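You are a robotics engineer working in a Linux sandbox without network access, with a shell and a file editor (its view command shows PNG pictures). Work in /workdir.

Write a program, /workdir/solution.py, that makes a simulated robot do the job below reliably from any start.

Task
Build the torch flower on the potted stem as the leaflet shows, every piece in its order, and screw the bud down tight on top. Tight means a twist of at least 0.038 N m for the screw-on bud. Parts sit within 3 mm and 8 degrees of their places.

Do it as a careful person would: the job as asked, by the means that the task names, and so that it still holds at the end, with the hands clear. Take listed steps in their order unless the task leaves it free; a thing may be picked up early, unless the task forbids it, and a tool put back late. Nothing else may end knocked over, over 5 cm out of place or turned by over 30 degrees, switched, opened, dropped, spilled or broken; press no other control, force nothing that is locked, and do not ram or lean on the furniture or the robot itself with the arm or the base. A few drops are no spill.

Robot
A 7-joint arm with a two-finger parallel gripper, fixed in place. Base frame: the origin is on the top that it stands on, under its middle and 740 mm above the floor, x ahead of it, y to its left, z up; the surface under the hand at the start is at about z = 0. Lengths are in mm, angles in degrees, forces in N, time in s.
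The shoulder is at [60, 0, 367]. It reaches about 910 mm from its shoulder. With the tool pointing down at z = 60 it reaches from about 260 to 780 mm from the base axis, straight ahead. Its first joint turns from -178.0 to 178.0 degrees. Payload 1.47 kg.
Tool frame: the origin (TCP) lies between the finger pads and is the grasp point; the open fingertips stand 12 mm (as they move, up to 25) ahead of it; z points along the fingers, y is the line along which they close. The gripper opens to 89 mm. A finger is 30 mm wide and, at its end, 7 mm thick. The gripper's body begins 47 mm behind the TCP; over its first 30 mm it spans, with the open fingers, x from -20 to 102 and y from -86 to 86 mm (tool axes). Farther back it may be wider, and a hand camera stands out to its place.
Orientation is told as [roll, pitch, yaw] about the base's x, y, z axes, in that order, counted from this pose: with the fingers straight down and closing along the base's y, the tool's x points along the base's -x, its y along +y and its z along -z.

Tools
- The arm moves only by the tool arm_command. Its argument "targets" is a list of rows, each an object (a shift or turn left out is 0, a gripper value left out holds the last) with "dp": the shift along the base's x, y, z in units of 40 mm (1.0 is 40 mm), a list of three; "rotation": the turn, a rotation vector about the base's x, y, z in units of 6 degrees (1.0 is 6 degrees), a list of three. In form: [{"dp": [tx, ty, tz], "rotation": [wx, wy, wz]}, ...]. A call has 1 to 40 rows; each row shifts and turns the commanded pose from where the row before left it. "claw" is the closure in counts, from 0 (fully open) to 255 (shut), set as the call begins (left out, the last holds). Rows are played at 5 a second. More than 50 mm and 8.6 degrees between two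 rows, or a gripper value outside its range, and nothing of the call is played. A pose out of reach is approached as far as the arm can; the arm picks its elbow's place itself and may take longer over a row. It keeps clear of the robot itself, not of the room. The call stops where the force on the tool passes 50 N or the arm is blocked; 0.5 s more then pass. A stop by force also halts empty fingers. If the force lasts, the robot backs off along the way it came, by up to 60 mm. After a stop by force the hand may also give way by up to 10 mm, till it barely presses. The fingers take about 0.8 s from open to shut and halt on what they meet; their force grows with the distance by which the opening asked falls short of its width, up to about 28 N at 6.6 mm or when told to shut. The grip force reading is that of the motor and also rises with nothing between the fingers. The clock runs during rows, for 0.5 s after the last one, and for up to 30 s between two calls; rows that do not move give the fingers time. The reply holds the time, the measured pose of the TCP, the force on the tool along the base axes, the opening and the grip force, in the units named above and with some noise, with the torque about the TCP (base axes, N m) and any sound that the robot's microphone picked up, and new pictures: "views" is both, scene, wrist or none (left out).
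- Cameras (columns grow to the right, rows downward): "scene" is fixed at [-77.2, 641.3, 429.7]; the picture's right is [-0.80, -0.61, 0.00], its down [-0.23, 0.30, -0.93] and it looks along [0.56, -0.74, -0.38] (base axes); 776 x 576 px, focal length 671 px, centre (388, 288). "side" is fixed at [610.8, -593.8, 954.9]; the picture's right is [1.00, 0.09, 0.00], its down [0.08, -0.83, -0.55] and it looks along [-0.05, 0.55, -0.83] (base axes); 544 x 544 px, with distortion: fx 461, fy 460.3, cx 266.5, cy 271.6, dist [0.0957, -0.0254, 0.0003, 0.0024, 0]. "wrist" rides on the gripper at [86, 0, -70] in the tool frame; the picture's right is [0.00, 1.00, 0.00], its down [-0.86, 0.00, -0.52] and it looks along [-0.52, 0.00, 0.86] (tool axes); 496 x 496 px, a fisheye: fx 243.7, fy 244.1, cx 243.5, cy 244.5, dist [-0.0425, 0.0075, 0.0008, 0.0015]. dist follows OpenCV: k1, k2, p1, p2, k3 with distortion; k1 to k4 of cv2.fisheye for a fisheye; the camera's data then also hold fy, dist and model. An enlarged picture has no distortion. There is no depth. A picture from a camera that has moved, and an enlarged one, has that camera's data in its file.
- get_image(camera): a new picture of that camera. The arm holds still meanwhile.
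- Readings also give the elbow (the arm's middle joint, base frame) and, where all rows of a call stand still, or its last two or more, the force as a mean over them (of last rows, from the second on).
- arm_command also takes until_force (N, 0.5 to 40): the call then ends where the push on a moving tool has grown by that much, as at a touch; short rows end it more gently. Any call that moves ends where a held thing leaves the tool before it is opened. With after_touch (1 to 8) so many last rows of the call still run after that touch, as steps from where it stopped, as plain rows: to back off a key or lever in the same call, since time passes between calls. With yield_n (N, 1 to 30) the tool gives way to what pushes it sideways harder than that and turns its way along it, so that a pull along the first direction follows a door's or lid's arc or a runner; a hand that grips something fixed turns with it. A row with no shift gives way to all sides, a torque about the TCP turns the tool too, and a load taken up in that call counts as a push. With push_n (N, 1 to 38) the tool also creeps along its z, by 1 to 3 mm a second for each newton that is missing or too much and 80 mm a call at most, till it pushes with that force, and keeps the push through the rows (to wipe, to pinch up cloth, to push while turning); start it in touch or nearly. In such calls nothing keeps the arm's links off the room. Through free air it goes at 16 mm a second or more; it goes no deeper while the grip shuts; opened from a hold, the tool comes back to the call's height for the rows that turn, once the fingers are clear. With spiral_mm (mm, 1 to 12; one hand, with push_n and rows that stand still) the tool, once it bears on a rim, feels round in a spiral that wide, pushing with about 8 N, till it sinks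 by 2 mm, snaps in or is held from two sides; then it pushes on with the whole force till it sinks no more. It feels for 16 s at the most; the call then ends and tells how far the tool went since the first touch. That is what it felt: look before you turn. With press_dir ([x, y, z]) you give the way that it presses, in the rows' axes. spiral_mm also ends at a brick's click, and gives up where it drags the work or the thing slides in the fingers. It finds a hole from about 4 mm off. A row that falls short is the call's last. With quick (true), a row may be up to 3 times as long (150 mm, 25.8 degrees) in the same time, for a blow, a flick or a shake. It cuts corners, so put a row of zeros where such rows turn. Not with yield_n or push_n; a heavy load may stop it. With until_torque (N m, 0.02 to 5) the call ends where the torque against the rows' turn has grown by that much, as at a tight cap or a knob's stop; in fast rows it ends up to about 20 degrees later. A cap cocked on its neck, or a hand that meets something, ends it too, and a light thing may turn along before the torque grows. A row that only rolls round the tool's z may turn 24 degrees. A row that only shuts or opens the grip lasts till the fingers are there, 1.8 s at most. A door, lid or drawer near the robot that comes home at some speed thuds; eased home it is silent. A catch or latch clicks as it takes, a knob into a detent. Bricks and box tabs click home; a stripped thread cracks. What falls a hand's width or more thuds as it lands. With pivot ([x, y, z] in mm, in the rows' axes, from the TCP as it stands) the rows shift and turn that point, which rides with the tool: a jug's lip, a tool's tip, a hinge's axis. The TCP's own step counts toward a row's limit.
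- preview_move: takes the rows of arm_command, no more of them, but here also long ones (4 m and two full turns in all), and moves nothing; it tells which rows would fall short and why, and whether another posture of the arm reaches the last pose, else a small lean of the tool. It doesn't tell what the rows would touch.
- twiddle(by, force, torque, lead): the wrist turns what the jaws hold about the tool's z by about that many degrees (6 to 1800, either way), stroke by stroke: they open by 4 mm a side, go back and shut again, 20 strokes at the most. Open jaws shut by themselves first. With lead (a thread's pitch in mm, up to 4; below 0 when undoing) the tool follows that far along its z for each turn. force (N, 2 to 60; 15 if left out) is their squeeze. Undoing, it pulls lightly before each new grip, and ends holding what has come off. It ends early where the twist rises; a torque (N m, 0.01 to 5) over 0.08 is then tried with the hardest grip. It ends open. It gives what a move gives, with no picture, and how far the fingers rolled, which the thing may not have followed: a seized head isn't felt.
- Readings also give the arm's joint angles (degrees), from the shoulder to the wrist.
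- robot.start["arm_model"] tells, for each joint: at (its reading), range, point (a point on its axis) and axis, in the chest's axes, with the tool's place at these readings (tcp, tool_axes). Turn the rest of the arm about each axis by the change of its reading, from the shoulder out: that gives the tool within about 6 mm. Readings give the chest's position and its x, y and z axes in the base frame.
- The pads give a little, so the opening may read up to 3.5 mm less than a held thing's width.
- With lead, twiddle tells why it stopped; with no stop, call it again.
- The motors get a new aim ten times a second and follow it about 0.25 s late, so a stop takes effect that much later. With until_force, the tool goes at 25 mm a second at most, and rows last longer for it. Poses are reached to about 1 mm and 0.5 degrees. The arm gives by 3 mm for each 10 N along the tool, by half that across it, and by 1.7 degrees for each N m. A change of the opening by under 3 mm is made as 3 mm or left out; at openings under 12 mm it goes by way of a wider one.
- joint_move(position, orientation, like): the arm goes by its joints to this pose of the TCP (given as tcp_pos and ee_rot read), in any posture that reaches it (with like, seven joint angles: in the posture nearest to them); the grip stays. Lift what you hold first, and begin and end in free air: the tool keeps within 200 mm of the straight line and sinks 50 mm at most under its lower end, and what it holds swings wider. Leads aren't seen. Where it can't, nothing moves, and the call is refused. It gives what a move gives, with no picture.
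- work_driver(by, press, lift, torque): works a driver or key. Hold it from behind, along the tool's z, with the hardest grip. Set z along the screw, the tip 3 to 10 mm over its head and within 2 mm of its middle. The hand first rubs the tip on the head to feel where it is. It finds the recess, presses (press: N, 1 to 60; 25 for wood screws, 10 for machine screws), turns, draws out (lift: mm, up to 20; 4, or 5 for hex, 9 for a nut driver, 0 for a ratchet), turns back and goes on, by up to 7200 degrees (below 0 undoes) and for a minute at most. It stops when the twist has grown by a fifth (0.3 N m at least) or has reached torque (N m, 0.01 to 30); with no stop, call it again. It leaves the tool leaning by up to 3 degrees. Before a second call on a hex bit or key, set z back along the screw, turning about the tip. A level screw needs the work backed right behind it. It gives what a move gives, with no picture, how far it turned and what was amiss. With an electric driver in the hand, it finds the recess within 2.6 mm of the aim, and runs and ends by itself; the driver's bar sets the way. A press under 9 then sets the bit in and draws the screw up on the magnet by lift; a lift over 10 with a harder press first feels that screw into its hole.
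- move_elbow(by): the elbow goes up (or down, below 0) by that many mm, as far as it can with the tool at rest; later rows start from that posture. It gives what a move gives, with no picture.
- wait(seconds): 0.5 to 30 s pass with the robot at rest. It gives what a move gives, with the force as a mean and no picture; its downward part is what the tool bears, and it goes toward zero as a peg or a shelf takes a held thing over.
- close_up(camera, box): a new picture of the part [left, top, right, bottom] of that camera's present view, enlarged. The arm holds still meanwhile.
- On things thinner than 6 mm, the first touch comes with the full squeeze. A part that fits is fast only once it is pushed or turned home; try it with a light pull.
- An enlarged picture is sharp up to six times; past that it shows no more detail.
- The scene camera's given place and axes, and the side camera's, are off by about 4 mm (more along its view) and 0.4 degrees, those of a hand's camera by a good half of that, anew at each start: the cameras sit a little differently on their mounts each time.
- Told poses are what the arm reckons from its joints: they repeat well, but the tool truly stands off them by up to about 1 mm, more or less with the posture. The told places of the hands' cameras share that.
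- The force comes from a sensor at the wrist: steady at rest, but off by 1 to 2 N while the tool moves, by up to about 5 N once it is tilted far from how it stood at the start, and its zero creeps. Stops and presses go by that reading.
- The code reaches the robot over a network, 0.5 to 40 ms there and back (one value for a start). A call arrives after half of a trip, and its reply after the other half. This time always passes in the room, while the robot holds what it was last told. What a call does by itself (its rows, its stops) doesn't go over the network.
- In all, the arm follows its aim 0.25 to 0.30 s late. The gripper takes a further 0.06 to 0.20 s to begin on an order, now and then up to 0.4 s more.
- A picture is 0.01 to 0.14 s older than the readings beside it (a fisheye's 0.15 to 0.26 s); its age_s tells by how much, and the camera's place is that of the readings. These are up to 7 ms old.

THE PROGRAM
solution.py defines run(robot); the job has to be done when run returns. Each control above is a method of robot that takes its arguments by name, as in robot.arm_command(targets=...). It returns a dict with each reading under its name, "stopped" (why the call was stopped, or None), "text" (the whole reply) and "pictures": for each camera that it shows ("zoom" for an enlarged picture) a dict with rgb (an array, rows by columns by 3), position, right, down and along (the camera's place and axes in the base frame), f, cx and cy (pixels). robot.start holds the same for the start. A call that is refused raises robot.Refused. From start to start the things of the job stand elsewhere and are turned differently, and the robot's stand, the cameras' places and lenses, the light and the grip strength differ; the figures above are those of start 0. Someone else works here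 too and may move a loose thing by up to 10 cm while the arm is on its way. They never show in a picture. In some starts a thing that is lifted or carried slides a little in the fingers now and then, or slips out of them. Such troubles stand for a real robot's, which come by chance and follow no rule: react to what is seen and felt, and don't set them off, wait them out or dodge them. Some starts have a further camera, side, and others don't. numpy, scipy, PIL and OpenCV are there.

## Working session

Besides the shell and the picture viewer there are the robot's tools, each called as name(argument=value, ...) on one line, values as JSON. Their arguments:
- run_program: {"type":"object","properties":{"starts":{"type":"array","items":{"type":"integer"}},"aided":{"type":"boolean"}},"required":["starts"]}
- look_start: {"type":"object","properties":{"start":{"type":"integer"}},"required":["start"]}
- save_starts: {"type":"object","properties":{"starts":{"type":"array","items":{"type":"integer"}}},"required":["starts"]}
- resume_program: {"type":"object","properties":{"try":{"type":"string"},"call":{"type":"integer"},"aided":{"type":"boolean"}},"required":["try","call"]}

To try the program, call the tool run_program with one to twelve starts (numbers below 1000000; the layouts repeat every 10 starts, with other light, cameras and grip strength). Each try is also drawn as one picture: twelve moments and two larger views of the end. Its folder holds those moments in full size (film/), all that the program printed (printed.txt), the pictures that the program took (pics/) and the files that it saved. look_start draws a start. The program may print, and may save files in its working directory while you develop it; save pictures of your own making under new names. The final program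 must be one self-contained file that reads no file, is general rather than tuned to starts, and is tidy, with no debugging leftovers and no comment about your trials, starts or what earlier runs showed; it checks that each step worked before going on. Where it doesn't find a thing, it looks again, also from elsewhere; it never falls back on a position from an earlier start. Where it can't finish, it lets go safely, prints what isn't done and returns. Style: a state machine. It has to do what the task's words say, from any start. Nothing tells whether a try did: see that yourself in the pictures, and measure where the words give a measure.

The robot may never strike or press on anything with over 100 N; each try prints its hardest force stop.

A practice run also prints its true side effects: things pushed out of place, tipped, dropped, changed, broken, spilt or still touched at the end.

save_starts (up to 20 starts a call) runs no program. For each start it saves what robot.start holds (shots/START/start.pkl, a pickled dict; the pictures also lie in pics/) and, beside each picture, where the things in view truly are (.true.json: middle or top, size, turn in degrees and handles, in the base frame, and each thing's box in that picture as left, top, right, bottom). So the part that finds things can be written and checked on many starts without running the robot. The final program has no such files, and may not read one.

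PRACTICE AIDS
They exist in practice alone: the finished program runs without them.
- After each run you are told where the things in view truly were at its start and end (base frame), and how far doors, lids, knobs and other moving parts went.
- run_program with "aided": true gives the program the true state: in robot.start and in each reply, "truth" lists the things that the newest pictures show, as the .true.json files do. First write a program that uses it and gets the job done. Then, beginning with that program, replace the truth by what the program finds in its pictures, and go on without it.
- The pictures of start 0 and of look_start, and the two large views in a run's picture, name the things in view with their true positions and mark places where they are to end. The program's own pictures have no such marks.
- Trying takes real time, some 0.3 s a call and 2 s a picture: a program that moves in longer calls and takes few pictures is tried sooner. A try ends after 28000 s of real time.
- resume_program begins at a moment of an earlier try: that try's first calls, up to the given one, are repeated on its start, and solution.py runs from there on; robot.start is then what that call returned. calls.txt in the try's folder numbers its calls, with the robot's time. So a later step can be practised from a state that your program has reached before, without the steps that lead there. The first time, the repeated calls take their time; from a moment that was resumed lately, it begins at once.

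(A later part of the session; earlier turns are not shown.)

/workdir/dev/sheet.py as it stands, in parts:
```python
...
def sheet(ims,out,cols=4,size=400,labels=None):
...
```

run_program(starts=[20,21,22,23,24,25,26,27,28,29], aided=true)

```text
start 20: the program ran to its end; ended at 35 s after 64 calls; force stops 0; side effects: none; picture: runs/009_start20/film.png
truly, at the start (base frame, mm): weighted stem pot middle [515.0, -67.0, 118.0], turned -132.0 degrees; moss disc middle [239.0, 92.0, 23.0], turned -37.0 degrees; ribbon bow middle [278.0, 160.0, 24.0], turned -37.0 degrees; leaf pair middle [425.0, 272.0, 17.0], turned -98.0 degrees; stem sleeve middle [413.0, 87.0, 26.0], turned -160.0 degrees; leaf pair middle [358.0, 188.0, 27.0], turned -40.0 degrees; stem sleeve middle [266.0, 298.0, 8.0], turned 90.0 degrees; calyx middle [334.0, 300.0, 24.0], turned 139.0 degrees; large whorl middle [815.0, -237.0, 26.0], turned -46.0 degrees; medium whorl middle [722.0, -132.0, 26.0], turned -46.0 degrees; small whorl middle [726.0, -336.0, 29.0], turned -46.0 degrees; wide petal cup middle [667.0, -239.0, 35.0], turned -46.0 degrees; medium petal cup middle [576.0, -237.0, 35.0], turned -46.0 degrees; narrow petal cup middle [551.0, -329.0, 17.0], turned -73.0 degrees; screw-on bud middle [451.0, 24.0, 12.0], turned -36.0 degrees; greenery board middle [347.0, 136.0, 13.0], turned -37.0 degrees
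truly, at the end (base frame, mm): weighted stem pot middle [515.0, -67.0, 118.0], turned -132.0 degrees; moss disc middle [239.0, 92.0, 23.0], turned -37.0 degrees; ribbon bow middle [278.0, 160.0, 24.0], turned -37.0 degrees; leaf pair middle [425.0, 272.0, 17.0], turned -98.0 degrees; stem sleeve middle [413.0, 87.0, 26.0], turned -160.0 degrees; leaf pair middle [358.0, 188.0, 27.0], turned -40.0 degrees; stem sleeve middle [266.0, 298.0, 8.0], turned 90.0 degrees; calyx middle [334.0, 300.0, 24.0], turned 139.0 degrees; large whorl middle [815.0, -237.0, 26.0], turned -46.0 degrees; medium whorl middle [722.0, -132.0, 26.0], turned -46.0 degrees; small whorl middle [726.0, -336.0, 29.0], turned -46.0 degrees; wide petal cup middle [667.0, -239.0, 35.0], turned -46.0 degrees; medium petal cup middle [576.0, -237.0, 35.0], turned -46.0 degrees; narrow petal cup middle [551.0, -329.0, 17.0], turned -73.0 degrees; screw-on bud middle [451.0, 24.0, 12.0], turned -36.0 degrees; greenery board middle [347.0, 136.0, 13.0], turned -37.0 degrees
 43

start 21: the program ran to its end; ended at 36 s after 70 calls; force stops 0; side effects: none; picture: runs/009_start21/film.png
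truly, at the start (base frame, mm): weighted stem pot middle [445.0, -64.0, 118.0], turned -27.0 degrees; moss disc middle [165.0, 133.0, 23.0], turned -45.0 degrees; ribbon bow middle [304.0, 283.0, 24.0], turned -95.0 degrees; leaf pair middle [245.0, -24.0, 11.0], turned -36.0 degrees; stem sleeve middle [382.0, 78.0, 6.0], turned -135.0 degrees; leaf pair middle [277.0, 218.0, 26.0], turned -45.0 degrees; stem sleeve middle [439.0, 195.0, 26.0], turned -95.0 degrees; calyx middle [272.0, 124.0, 24.0], turned -45.0 degrees; large whorl middle [809.0, -218.0, 26.0], turned -45.0 degrees; medium whorl middle [713.0, -115.0, 26.0], turned -45.0 degrees; small whorl middle [721.0, -318.0, 29.0], turned -45.0 degrees; wide petal cup middle [645.0, -262.0, 35.0], turned -154.0 degrees; medium petal cup middle [569.0, -223.0, 35.0], turned -45.0 degrees; narrow petal cup middle [593.0, -372.0, 17.0], turned -119.0 degrees; screw-on bud middle [467.0, 142.0, 14.0], turned -22.0 degrees; greenery board middle [278.0, 161.0, 13.0], turned -45.0 degrees
truly, at the end (base frame, mm): weighted stem pot middle [445.0, -64.0, 118.0], turned -27.0 degrees; moss disc middle [165.0, 133.0, 23.0], turned -45.0 degrees; ribbon bow middle [304.0, 283.0, 24.0], turned -95.0 degrees; leaf pair middle [245.0, -24.0, 11.0], turned -36.0 degrees; stem sleeve middle [382.0, 78.0, 6.0], turned -135.0 degrees; leaf pair middle [277.0, 218.0, 26.0], turned -45.0 degrees; stem sleeve middle [439.0, 195.0, 26.0], turned -95.0 degrees; calyx middle [272.0, 124.0, 24.0], turned -45.0 degrees; large whorl middle [809.0, -218.0, 26.0], turned -45.0 degrees; medium whorl middle [713.0, -115.0, 26.0], turned -45.0 degrees; small whorl middle [721.0, -318.0, 29.0], turned -45.0 degrees; wide petal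 cup middle [645.0, -262.0, 35.0], turned -154.0 degrees; medium petal cup middle [569.0, -223.0, 35.0], turned -45.0 degrees; narrow petal cup middle [593.0, -372.0, 17.0], turned -119.0 degrees; screw-on bud middle [467.0, 142.0, 14.0], turned -22.0 degrees; greenery board middle [278.0, 161.0, 13.0], turned -45.0 degrees
 49

start 22: the program ran to its end; ended at 35 s after 62 calls; force stops 0; side effects: none; picture: runs/009_start22/film.png
truly, at the start (base frame, mm): weighted stem pot middle [390.0, 282.0, 118.0], turned 106.0 degrees; moss disc middle [16.0, 234.0, 23.0], turned 3.0 degrees; ribbon bow middle [2.0, 311.0, 24.0], turned 3.0 degrees; leaf pair middle [47.0, 492.0, 11.0], turned 29.0 degrees; stem sleeve middle [139.0, 348.0, 26.0], turned -101.0 degrees; leaf pair middle [29.0, 375.0, 26.0], turned 3.0 degrees; stem sleeve middle [259.0, 481.0, 8.0], turned 97.0 degrees; calyx middle [95.0, 308.0, 24.0], turned 3.0 degrees; large whorl middle [726.0, 418.0, 26.0], turned 0.0 degrees; medium whorl middle [586.0, 423.0, 26.0], turned 0.0 degrees; small whorl middle [753.0, 257.0, 29.0], turned -88.0 degrees; wide petal cup middle [595.0, 317.0, 35.0], turned 81.0 degrees; medium petal cup middle [634.0, 235.0, 35.0], turned 144.0 degrees; narrow petal cup middle [597.0, 157.0, 17.0], turned -124.0 degrees; screw-on bud middle [215.0, 365.0, 12.0], turned 45.0 degrees; greenery board middle [71.0, 337.0, 13.0], turned 3.0 degrees
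truly, at the end (base frame, mm): weighted stem pot middle [390.0, 282.0, 118.0], turned 106.0 degrees; moss disc middle [16.0, 234.0, 23.0], turned 3.0 degrees; ribbon bow middle [2.0, 311.0, 24.0], turned 3.0 degrees; leaf pair middle [47.0, 492.0, 11.0], turned 29.0 degrees; stem sleeve middle [139.0, 348.0, 26.0], turned -101.0 degrees; leaf pair middle [29.0, 375.0, 26.0], turned 3.0 degrees; stem sleeve middle [259.0, 481.0, 8.0], turned 97.0 degrees; calyx middle [95.0, 308.0, 24.0], turned 3.0 degrees; large whorl middle [726.0, 418.0, 26.0], turned 0.0 degrees; medium whorl middle [586.0, 423.0, 26.0], turned 0.0 degrees; small whorl middle [753.0, 257.0, 29.0], turned -88.0 degrees; wide petal cup middle [595.0, 317.0, 35.0], turned 81.0 degrees; medium petal cup middle [634.0, 235.0, 35.0], turned 144.0 degrees; narrow petal cup middle [597.0, 157.0, 17.0], turned -124.0 degrees; screw-on bud middle [215.0, 365.0, 12.0], turned 45.0 degrees; whorl board middle [655.0, 335.0, 13.0], turned 0.0 degrees
 41

start 23: the program ran to its end; ended at 35 s after 64 calls; force stops 0; side effects: none; picture: runs/009_start23/film.png
truly, at the start (base frame, mm): weighted stem pot middle [276.0, -383.0, 118.0], turned -162.0 degrees; moss disc middle [226.0, -90.0, 23.0], turned -78.0 degrees; ribbon bow middle [259.0, -240.0, 24.0], turned 154.0 degrees; leaf pair middle [452.0, 20.0, 25.0], turned 51.0 degrees; stem sleeve middle [484.0, -233.0, 8.0], turned 33.0 degrees; leaf pair middle [414.0, -122.0, 26.0], turned 50.0 degrees; stem sleeve middle [347.0, -248.0, 26.0], turned 31.0 degrees; calyx middle [311.0, -157.0, 24.0], turned -78.0 degrees; large whorl middle [418.0, -726.0, 26.0], turned -90.0 degrees; medium whorl middle [423.0,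 -585.0, 26.0], turned -90.0 degrees; small whorl middle [263.0, -758.0, 29.0], turned -81.0 degrees; wide petal cup middle [320.0, -576.0, 35.0], turned 56.0 degrees; medium petal cup middle [241.0, -582.0, 35.0], turned -87.0 degrees; narrow petal cup middle [129.0, -694.0, 17.0], turned -135.0 degrees; screw-on bud middle [309.0, 23.0, 12.0], turned 123.0 degrees; greenery board middle [336.0, -129.0, 13.0], turned -78.0 degrees
truly, at the end (base frame, mm): weighted stem pot middle [276.0, -383.0, 118.0], turned -162.0 degrees; moss disc middle [226.0, -90.0, 23.0], turned -78.0 degrees; ribbon bow middle [259.0, -240.0, 24.0], turned 154.0 degrees; leaf pair middle [452.0, 20.0, 25.0], turned 51.0 degrees; stem sleeve middle [484.0, -233.0, 8.0], turned 33.0 degrees; leaf pair middle [414.0, -122.0, 26.0], turned 50.0 degrees; stem sleeve middle [347.0, -248.0, 26.0], turned 31.0 degrees; calyx middle [311.0, -157.0, 24.0], turned -78.0 degrees; large whorl middle [418.0, -726.0, 26.0], turned -90.0 degrees; medium whorl middle [423.0, -585.0, 26.0], turned -90.0 degrees; small whorl middle [263.0, -758.0, 29.0], turned -81.0 degrees; wide petal cup middle [320.0, -576.0, 35.0], turned 56.0 degrees; medium petal cup middle [241.0, -582.0, 35.0], turned -87.0 degrees; narrow petal cup middle [129.0, -694.0, 17.0], turned -135.0 degrees; screw-on bud middle [309.0, 23.0, 12.0], turned 123.0 degrees; greenery board middle [336.0, -129.0, 13.0], turned -78.0 degrees
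 43

start 24: the program ran to its end; ended at 35 s after 70 calls; force stops 0; side effects: none; picture: runs/009_start24/film.png
truly, at the start (base frame, mm): weighted stem pot middle [393.0, 348.0, 118.0], turned 89.0 degrees; moss disc middle [46.0, 238.0, 23.0], turned 0.0 degrees; ribbon bow middle [209.0, 182.0, 15.0], turned 61.0 degrees; leaf pair middle [129.0, 497.0, 11.0], turned -147.0 degrees; stem sleeve middle [256.0, 472.0, 8.0], turned 85.0 degrees; leaf pair middle [-30.0, 438.0, 11.0], turned 108.0 degrees; stem sleeve middle [210.0, 316.0, 26.0], turned -58.0 degrees; calyx middle [128.0, 308.0, 24.0], turned 0.0 degrees; large whorl middle [726.0, 418.0, 26.0], turned 0.0 degrees; medium whorl middle [536.0, 424.0, 26.0], turned 91.0 degrees; small whorl middle [735.0, 285.0, 29.0], turned 0.0 degrees; wide petal cup middle [642.0, 319.0, 35.0], turned -179.0 degrees; medium petal cup middle [582.0, 240.0, 35.0], turned 25.0 degrees; narrow petal cup middle [670.0, 166.0, 17.0], turned 175.0 degrees; screw-on bud middle [253.0, 284.0, 13.0], turned 51.0 degrees; greenery board middle [105.0, 338.0, 13.0], turned 0.0 degrees
truly, at the end (base frame, mm): weighted stem pot middle [393.0, 348.0, 118.0], turned 89.0 degrees; moss disc middle [46.0, 238.0, 23.0], turned 0.0 degrees; ribbon bow middle [209.0, 182.0, 15.0], turned 61.0 degrees; leaf pair middle [129.0, 497.0, 11.0], turned -147.0 degrees; stem sleeve middle [256.0, 472.0, 8.0], turned 85.0 degrees; leaf pair middle [-30.0, 438.0, 11.0], turned 108.0 degrees; stem sleeve middle [210.0, 316.0, 26.0], turned -58.0 degrees; calyx middle [128.0, 308.0, 24.0], turned 0.0 degrees; large whorl middle [726.0, 418.0, 26.0], turned 0.0 degrees; medium whorl middle [536.0, 424.0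, 26.0], turned 91.0 degrees; small whorl middle [735.0, 285.0, 29.0], turned 0.0 degrees; wide petal cup middle [642.0, 319.0, 35.0], turned -179.0 degrees; medium petal cup middle [582.0, 240.0, 35.0], turned 25.0 degrees; narrow petal cup middle [670.0, 166.0, 17.0], turned 175.0 degrees; screw-on bud middle [253.0, 284.0, 13.0], turned 51.0 degrees; torch flower leaflet middle [650.0, 589.0, 133.0], turned 0.0 degrees
 49

start 25: the program ran to its end; ended at 35 s after 72 calls; force stops 0; side effects: none; picture: runs/009_start25/film.png
truly, at the start (base frame, mm): weighted stem pot middle [421.0, 270.0, 118.0], turned 21.0 degrees; moss disc middle [80.0, 236.0, 23.0], turned -4.0 degrees; ribbon bow middle [75.0, 314.0, 24.0], turned -4.0 degrees; leaf pair middle [137.0, 448.0, 26.0], turned -11.0 degrees; stem sleeve middle [-25.0, 421.0, 8.0], turned 116.0 degrees; leaf pair middle [237.0, 174.0, 12.0], turned -3.0 degrees; stem sleeve middle [275.0, 325.0, 8.0], turned 107.0 degrees; calyx middle [169.0, 368.0, 24.0], turned -32.0 degrees; large whorl middle [726.0, 418.0, 26.0], turned 0.0 degrees; medium whorl middle [586.0, 423.0, 26.0], turned 0.0 degrees; small whorl middle [735.0, 285.0, 29.0], turned 0.0 degrees; wide petal cup middle [570.0, 272.0, 35.0], turned -70.0 degrees; medium petal cup middle [583.0, 150.0, 17.0], turned -173.0 degrees; narrow petal cup middle [770.0, 204.0, 35.0], turned 67.0 degrees; screw-on bud middle [273.0, 516.0, 12.0], turned -107.0 degrees; greenery board middle [146.0, 331.0, 13.0], turned -4.0 degrees
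truly, at the end (base frame, mm): weighted stem pot middle [421.0, 270.0, 118.0], turned 21.0 degrees; moss disc middle [80.0, 236.0, 23.0], turned -4.0 degrees; ribbon bow middle [75.0, 314.0, 24.0], turned -4.0 degrees; leaf pair middle [137.0, 448.0, 26.0], turned -11.0 degrees; stem sleeve middle [-25.0, 421.0, 8.0], turned 116.0 degrees; leaf pair middle [237.0, 174.0, 12.0], turned -3.0 degrees; stem sleeve middle [275.0, 325.0, 8.0], turned 107.0 degrees; calyx middle [169.0, 368.0, 24.0], turned -32.0 degrees; large whorl middle [726.0, 418.0, 26.0], turned 0.0 degrees; medium whorl middle [586.0, 423.0, 26.0], turned 0.0 degrees; small whorl middle [735.0, 285.0, 29.0], turned 0.0 degrees; wide petal cup middle [570.0, 272.0, 35.0], turned -70.0 degrees; medium petal cup middle [583.0, 150.0, 17.0], turned -173.0 degrees; narrow petal cup middle [770.0, 204.0, 35.0], turned 67.0 degrees; screw-on bud middle [273.0, 516.0, 12.0], turned -107.0 degrees; whorl board middle [655.0, 335.0, 13.0], turned 0.0 degrees
 51

start 26: the program ran to its end; ended at 37 s after 74 calls; force stops 0; side effects: none; picture: runs/009_start26/film.png
truly, at the start (base frame, mm): weighted stem pot middle [346.0, -337.0, 118.0], turned -69.0 degrees; moss disc middle [177.0, -43.0, 23.0], turned -81.0 degrees; ribbon bow middle [196.0, -241.0, 15.0], turned -107.0 degrees; leaf pair middle [393.0, 53.0, 26.0], turned 87.0 degrees; stem sleeve middle [299.0, -129.0, 26.0], turned 13.0 degrees; leaf pair middle [338.0, -144.0, 27.0], turned 101.0 degrees; stem sleeve middle [437.0, -258.0, 8.0], turned 32.0 degrees; calyx middle [314.0, 18.0, 24.0], turned -49.0 degrees; large whorl middle [418.0, -726.0, 26.0], turned -90.0 degrees; medium whorl middle [423.0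, -586.0, 26.0], turned -90.0 degrees; small whorl middle [290.0, -765.0, 29.0], turned -106.0 degrees; wide petal cup middle [310.0, -625.0, 35.0], turned -90.0 degrees; medium petal cup middle [245.0, -560.0, 35.0], turned -90.0 degrees; narrow petal cup middle [152.0, -710.0, 17.0], turned 130.0 degrees; screw-on bud middle [263.0, -250.0, 12.0], turned 46.0 degrees
truly, at the end (base frame, mm): weighted stem pot middle [346.0, -337.0, 118.0], turned -69.0 degrees; moss disc middle [177.0, -43.0, 23.0], turned -81.0 degrees; ribbon bow middle [196.0, -241.0, 15.0], turned -107.0 degrees; leaf pair middle [393.0, 53.0, 26.0], turned 87.0 degrees; stem sleeve middle [299.0, -129.0, 26.0], turned 13.0 degrees; leaf pair middle [338.0, -144.0, 27.0], turned 101.0 degrees; stem sleeve middle [437.0, -258.0, 8.0], turned 32.0 degrees; calyx middle [314.0, 18.0, 24.0], turned -49.0 degrees; large whorl middle [418.0, -726.0, 26.0], turned -90.0 degrees; medium whorl middle [423.0, -586.0, 26.0], turned -90.0 degrees; small whorl middle [290.0, -765.0, 29.0], turned -106.0 degrees; wide petal cup middle [310.0, -625.0, 35.0], turned -90.0 degrees; medium petal cup middle [245.0, -560.0, 35.0], turned -90.0 degrees; narrow petal cup middle [152.0, -710.0, 17.0], turned 130.0 degrees; screw-on bud middle [263.0, -250.0, 12.0], turned 46.0 degrees; greenery board middle [285.0, -86.0, 13.0], turned -81.0 degrees
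 53

start 27: the program ran to its end; ended at 35 s after 70 calls; force stops 0; side effects: none; picture: runs/009_start27/film.png
truly, at the start (base frame, mm): weighted stem pot middle [502.0, -104.0, 118.0], turned -128.0 degrees; moss disc middle [191.0, 83.0, 23.0], turned -29.0 degrees; ribbon bow middle [332.0, 288.0, 10.0], turned -29.0 degrees; leaf pair middle [309.0, 252.0, 26.0], turned -29.0 degrees; stem sleeve middle [198.0, 175.0, 26.0], turned -3.0 degrees; leaf pair middle [277.0, 195.0, 26.0], turned -29.0 degrees; stem sleeve middle [180.0, 206.0, 8.0], turned 131.0 degrees; calyx middle [339.0, -5.0, 24.0], turned 128.0 degrees; large whorl middle [804.0, -223.0, 26.0], turned -44.0 degrees; medium whorl middle [706.0, -123.0, 26.0], turned -44.0 degrees; small whorl middle [697.0, -378.0, 29.0], turned 32.0 degrees; wide petal cup middle [597.0, -166.0, 35.0], turned -40.0 degrees; medium petal cup middle [534.0, -262.0, 35.0], turned 171.0 degrees; narrow petal cup middle [593.0, -406.0, 17.0], turned -44.0 degrees; screw-on bud middle [455.0, 99.0, 12.0], turned -146.0 degrees; greenery board middle [292.0, 141.0, 13.0], turned -29.0 degrees
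truly, at the end (base frame, mm): weighted stem pot middle [502.0, -104.0, 118.0], turned -128.0 degrees; moss disc middle [191.0, 83.0, 23.0], turned -29.0 degrees; ribbon bow middle [332.0, 288.0, 10.0], turned -29.0 degrees; leaf pair middle [309.0, 252.0, 26.0], turned -29.0 degrees; stem sleeve middle [198.0, 175.0, 26.0], turned -3.0 degrees; leaf pair middle [277.0, 195.0, 26.0], turned -29.0 degrees; stem sleeve middle [180.0, 206.0, 8.0], turned 131.0 degrees; calyx middle [339.0, -5.0, 24.0], turned 128.0 degrees; large whorl middle [804.0, -223.0, 26.0], turned -44.0 degrees; medium whorl middle [706.0, -123.0, 26.0], turned -44.0 degrees; small whorl middle [697.0, -378.0, 29.0], turned 32.0 degrees; wide petal cup middle [597.0, -166.0, 35.0], turned -40.0 degrees; medium petal cup middle [534.0, -262.0, 35.0], turned 171.0 degrees; narrow petal cup middle [593.0, -406.0, 17.0], turned -44.0 degrees; screw-on bud middle [455.0, 99.0, 12.0], turned -146.0 degrees; whorl board middle [695.0, -234.0, 13.0], turned -44.0 degrees
 49

start 28: the program ran to its end; ended at 35 s after 67 calls; force stops 0; side effects: none; picture: runs/009_start28/film.png
truly, at the start (base frame, mm): weighted stem pot middle [417.0, 282.0, 118.0], turned 7.0 degrees; moss disc middle [55.0, 235.0, 23.0], turned 0.0 degrees; ribbon bow middle [257.0, 329.0, 14.0], turned -37.0 degrees; leaf pair middle [75.0, 440.0, 26.0], turned 0.0 degrees; stem sleeve middle [189.0, 417.0, 26.0], turned 148.0 degrees; leaf pair middle [75.0, 375.0, 26.0], turned 0.0 degrees; stem sleeve middle [258.0, 239.0, 8.0], turned 101.0 degrees; calyx middle [137.0, 305.0, 24.0], turned 0.0 degrees; large whorl middle [726.0, 418.0, 26.0], turned 0.0 degrees; medium whorl middle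 [509.0, 405.0, 18.0], turned 7.0 degrees; small whorl middle [735.0, 285.0, 29.0], turned 0.0 degrees; wide petal cup middle [625.0, 310.0, 35.0], turned 0.0 degrees; medium petal cup middle [575.0, 234.0, 35.0], turned -81.0 degrees; narrow petal cup middle [717.0, 165.0, 16.0], turned -8.0 degrees; screw-on bud middle [267.0, 414.0, 12.0], turned -123.0 degrees; whorl board middle [655.0, 335.0, 13.0], turned 0.0 degrees
truly, at the end (base frame, mm): weighted stem pot middle [417.0, 282.0, 118.0], turned 7.0 degrees; moss disc middle [55.0, 235.0, 23.0], turned 0.0 degrees; ribbon bow middle [257.0, 329.0, 14.0], turned -37.0 degrees; leaf pair middle [75.0, 440.0, 26.0], turned 0.0 degrees; stem sleeve middle [189.0, 417.0, 26.0], turned 148.0 degrees; leaf pair middle [75.0, 375.0, 26.0], turned 0.0 degrees; stem sleeve middle [258.0, 239.0, 8.0], turned 101.0 degrees; calyx middle [137.0, 305.0, 24.0], turned 0.0 degrees; large whorl middle [726.0, 418.0, 26.0], turned 0.0 degrees; medium whorl middle [509.0, 405.0, 18.0], turned 7.0 degrees; small whorl middle [735.0, 285.0, 29.0], turned 0.0 degrees; wide petal cup middle [625.0, 310.0, 35.0], turned 0.0 degrees; medium petal cup middle [575.0, 234.0, 35.0], turned -81.0 degrees; narrow petal cup middle [717.0, 165.0, 16.0], turned -8.0 degrees; screw-on bud middle [267.0, 414.0, 12.0], turned -123.0 degrees; whorl board middle [655.0, 335.0, 13.0], turned 0.0 degrees
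 46

start 29: the program ran to its end; ended at 34 s after 62 calls; force stops 0; side effects: none; picture: runs/009_start29/film.png
truly, at the start (base frame, mm): weighted stem pot middle [341.0, -368.0, 118.0], turned 123.0 degrees; moss disc middle [684.0, -199.0, 23.0], turned 165.0 degrees; ribbon bow middle [419.0, -375.0, 6.0], turned -96.0 degrees; leaf pair middle [611.0, -391.0, 26.0], turned 165.0 degrees; stem sleeve middle [567.0, -428.0, 6.0], turned 165.0 degrees; leaf pair middle [590.0, -312.0, 26.0], turned -7.0 degrees; stem sleeve middle [518.0, -379.0, 26.0], turned -111.0 degrees; calyx middle [518.0, -117.0, 24.0], turned 148.0 degrees; large whorl middle [-26.0, -418.0, 26.0], turned 180.0 degrees; medium whorl middle [114.0, -423.0, 26.0], turned 180.0 degrees; small whorl middle [-35.0, -285.0, 29.0], turned 180.0 degrees; wide petal cup middle [61.0, -273.0, 35.0], turned -1.0 degrees; medium petal cup middle [140.0, -245.0, 35.0], turned -180.0 degrees; narrow petal cup middle [94.0, -158.0, 17.0], turned 146.0 degrees; screw-on bud middle [523.0, -229.0, 30.0], turned -35.0 degrees; greenery board middle [600.0, -280.0, 13.0], turned 165.0 degrees
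truly, at the end (base frame, mm): weighted stem pot middle [341.0, -368.0, 118.0], turned 123.0 degrees; moss disc middle [684.0, -199.0, 23.0], turned 165.0 degrees; ribbon bow middle [419.0, -375.0, 6.0], turned -96.0 degrees; leaf pair middle [611.0, -391.0, 26.0], turned 165.0 degrees; stem sleeve middle [567.0, -428.0, 6.0], turned 165.0 degrees; leaf pair middle [590.0, -312.0, 26.0], turned -7.0 degrees; stem sleeve middle [518.0, -379.0, 26.0], turned -111.0 degrees; calyx middle [518.0, -117.0, 24.0], turned 148.0 degrees; large whorl middle [-26.0, -418.0, 26.0], turned 180.0 degrees; medium whorl middle [114.0, -423.0, 26.0], turned 180.0 degrees; small whorl middle [-35.0, -285.0, 29.0], turned 180.0 degrees; wide petal cup middle [61.0, -273.0, 35.0], turned -1.0 degrees; medium petal cup middle [140.0, -245.0, 35.0], turned -180.0 degrees; narrow petal cup middle [94.0, -158.0, 17.0], turned 146.0 degrees; screw-on bud middle [523.0, -229.0, 30.0], turned -35.0 degrees; greenery board middle [600.0, -280.0, 13.0], turned 165.0 degrees
 41
```

```bash
cd /workdir; cat > dev/t3.py <<'E'
from core0 import *; from sheet import sheet
import collections
L=pickle.load(open('runs/007_start1/log.pkl','rb')); print(collections.Counter(l['tag'] for l in L))
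L4=pickle.load(open('runs/004_start9/log.pkl','rb')); print(collections.Counter(l['tag'] for l in L4))
ims=[];lab=[]
def pick(L,tag,idx):
    S=[l for l in L if l['tag']==tag]
    for i in idx:
        if i<len(S): ims.append(S[i]['pic']['rgb']); lab.append(f'{tag} {i}')
pick(L,'ribbon bow',[0,1,2,3,4,6]); pick(L4,'ribbon bow',[0,1]); pick(L,'leaf pair',[0,2,4]); pick(L,'S leaf pair',[0]); pick(L,'calyx',[0,1]); pick(L,'S calyx',[0]); pick(L,'screw-on bud',[0])
sheet(ims,'v/a.png',4,440,lab)
E
python3 dev/t3.py
```

```text
Counter({'all': 29, 'ribbon bow': 9, 'leaf pair': 9, 'wide petal cup': 7, 'narrow petal cup': 6, 'calyx': 5, 'medium petal cup': 5, 'hand': 4, 'large whorl': 4, 'medium whorl': 4, 'small whorl': 3, 'S leaf pair': 2, 'D leaf pair': 2, 'S stem sleeve': 2, 'D stem sleeve': 2, 'stand': 2, 'S moss disc': 1, 'D moss disc': 1, 'S ribbon bow': 1, 'D ribbon bow': 1, 'S calyx': 1, 'D calyx': 1, 'S large whorl': 1, 'D large whorl': 1, 'S medium whorl': 1, 'D medium whorl': 1, 'S small whorl': 1, 'D small whorl': 1, 'S wide petal cup': 1, 'D wide petal cup': 1, 'S medium petal cup': 1, 'D medium petal cup': 1, 'S narrow petal cup': 1, 'D narrow petal cup': 1, 'S screw-on bud': 1, 'D screw-on bud': 1, 'stem sleeve': 1, 'screw-on bud': 1})
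Counter({'all': 13, 'stem sleeve': 9, 'leaf pair': 8, 'wide petal cup': 5, 'large whorl': 4, 'small whorl': 4, 'screw-on bud': 4, 'tip': 4, 'ribbon bow': 3, 'calyx': 3, 'medium whorl': 3, 'tipall': 3, 'pot': 3, 'moss disc': 2, 'medium petal cup': 2, 'narrow petal cup': 1, 'grip255': 1, 'grip215': 1, 'grip180': 1, 'grip140': 1, 'grip100': 1, 'grip50': 1, 'grip0': 1})
```

View /workdir/v/a.png

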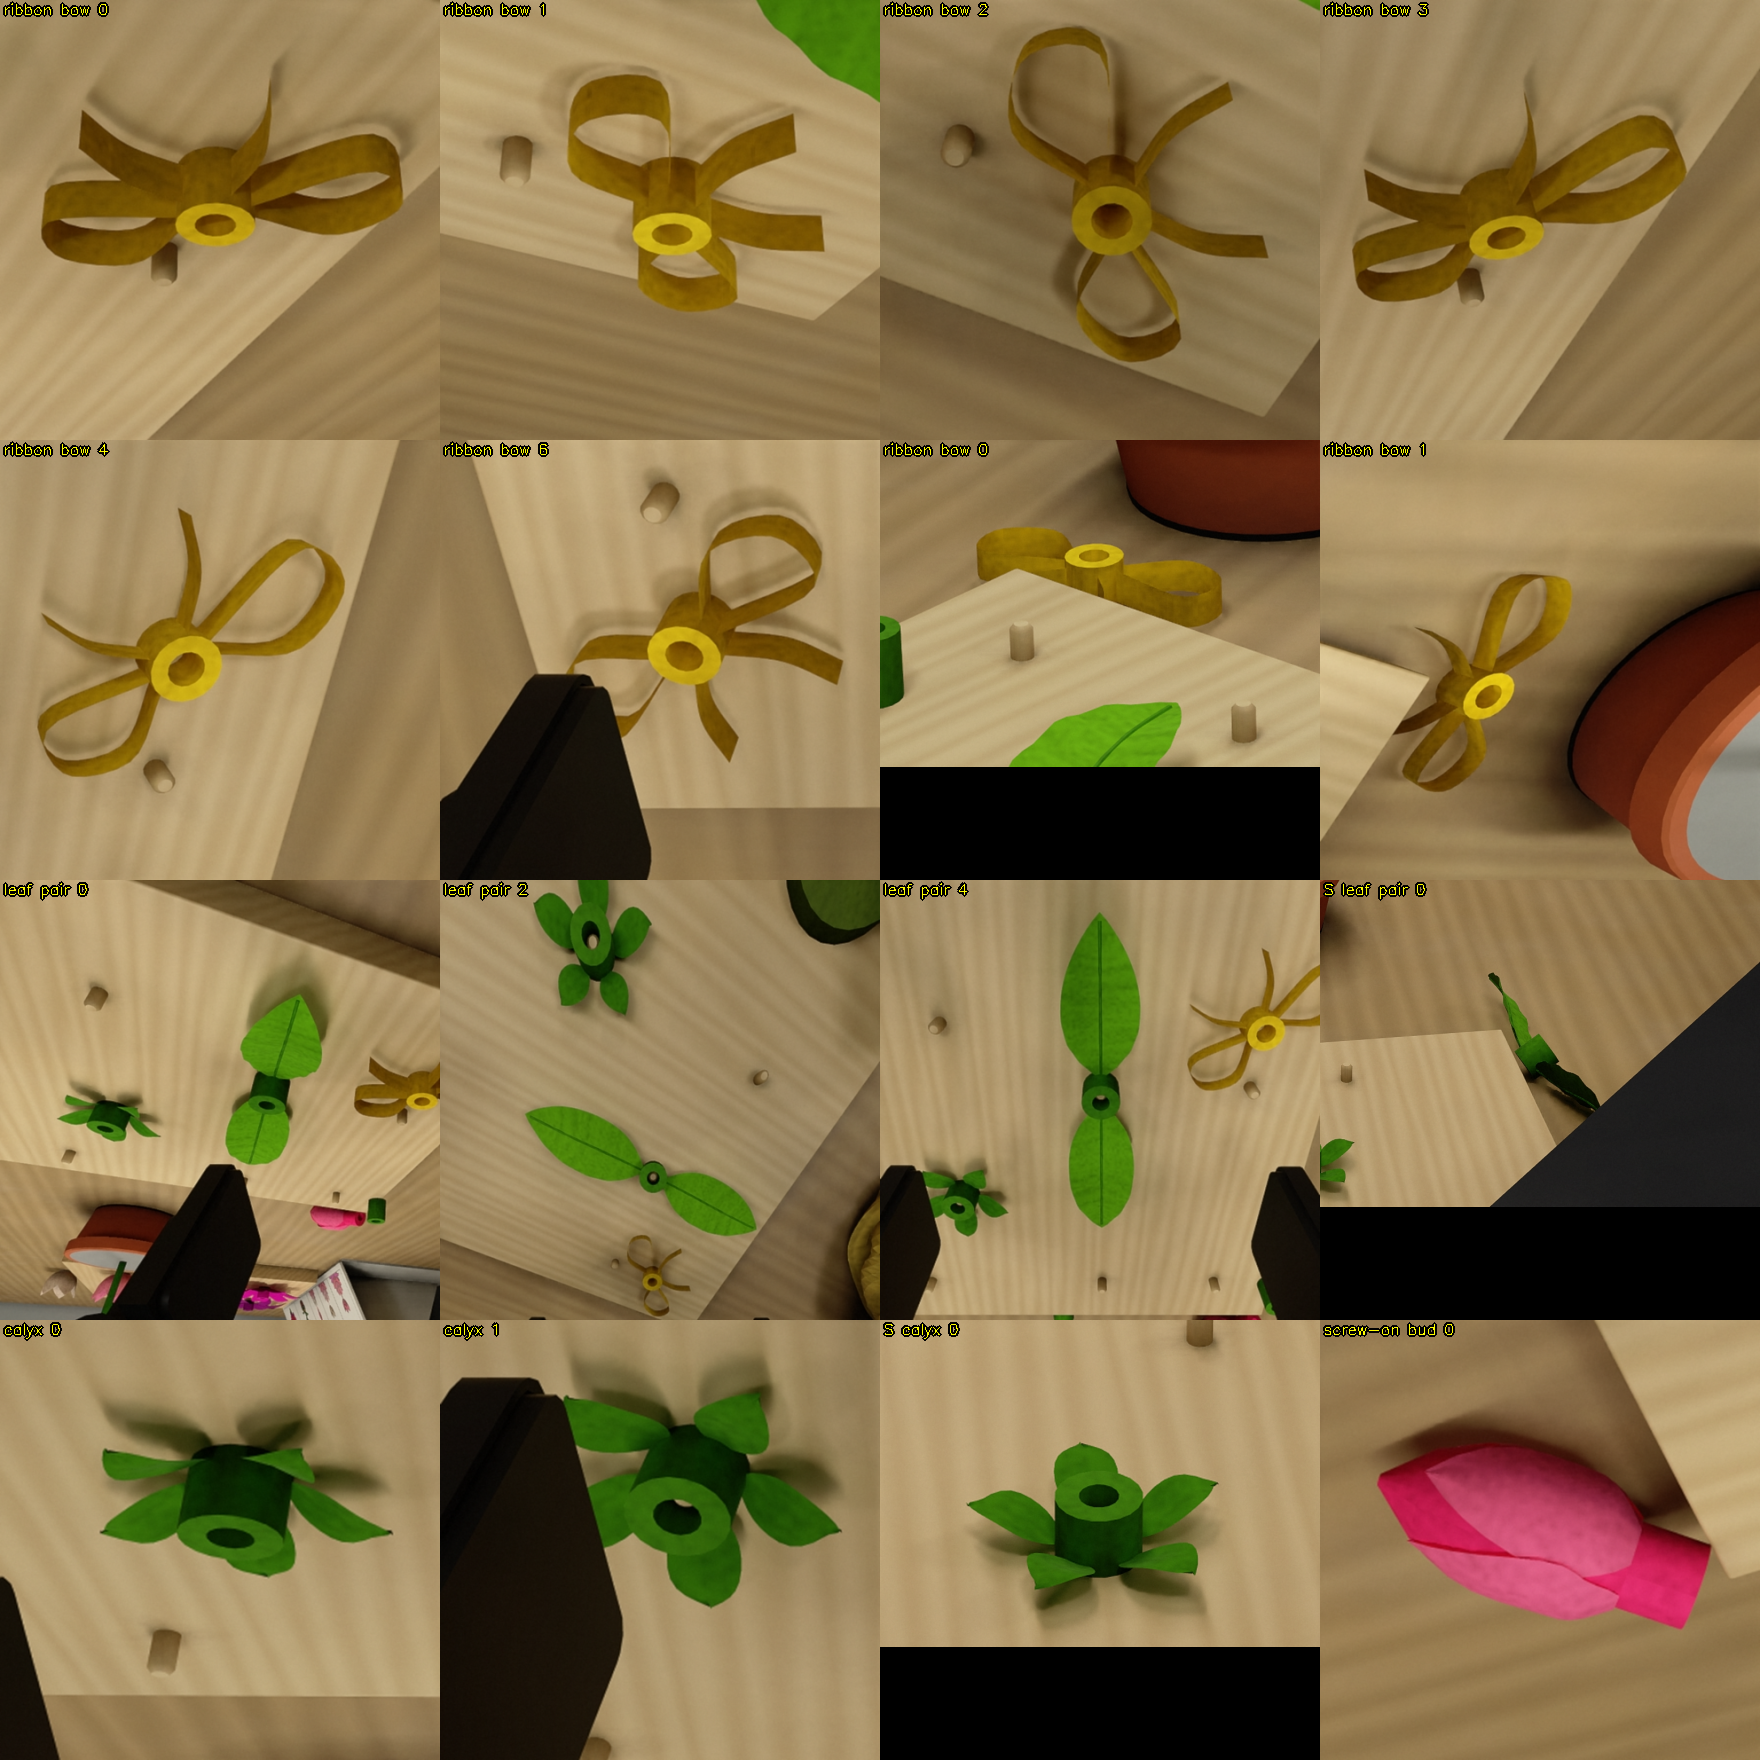

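```bash
cd /workdir; cat > dev/t3.py <<'E'
from core0 import *; from sheet import sheet
L=pickle.load(open('runs/007_start1/log.pkl','rb')); L4=pickle.load(open('runs/004_start9/log.pkl','rb'))
ims=[];lab=[]
def pick(L,tag,idx):
    S=[l for l in L if l['tag']==tag]
    for i in idx:
        if i<len(S): ims.append(S[i]['pic']['rgb']); lab.append(f'{tag} {i}')
pick(L,'large whorl',[0,3]); pick(L,'medium whorl',[1]); pick(L,'small whorl',[0]);pick(L,'S small whorl',[0]); pick(L,'wide petal cup',[0,3]); pick(L,'S wide petal cup',[0]); pick(L,'medium petal cup',[0,3]); pick(L,'narrow petal cup',[0,2])
sheet(ims,'v/a.png',4,400,lab)
import json,glob
for t in L[0]['truth']+L[-1]['truth']+pickle.load(open('runs/009_start21/log.pkl','rb'))['known']: print(t['name'],t['size'],t['foot_top_z'],end='; ') if t.get('box') and 'whorl' in t['name'] or 'cloth' in t['name'] or 'board' in t['name'] else None
E
python3 dev/t3.py
```

```text
greenery board [244.0, 280.0, 26.0] [0.0, 26.0]; greenery board [244.0, 280.0, 26.0] [0.0, 26.0]; whorl board [270.0, 300.0, 26.0] [0.0, 26.0]; 
```

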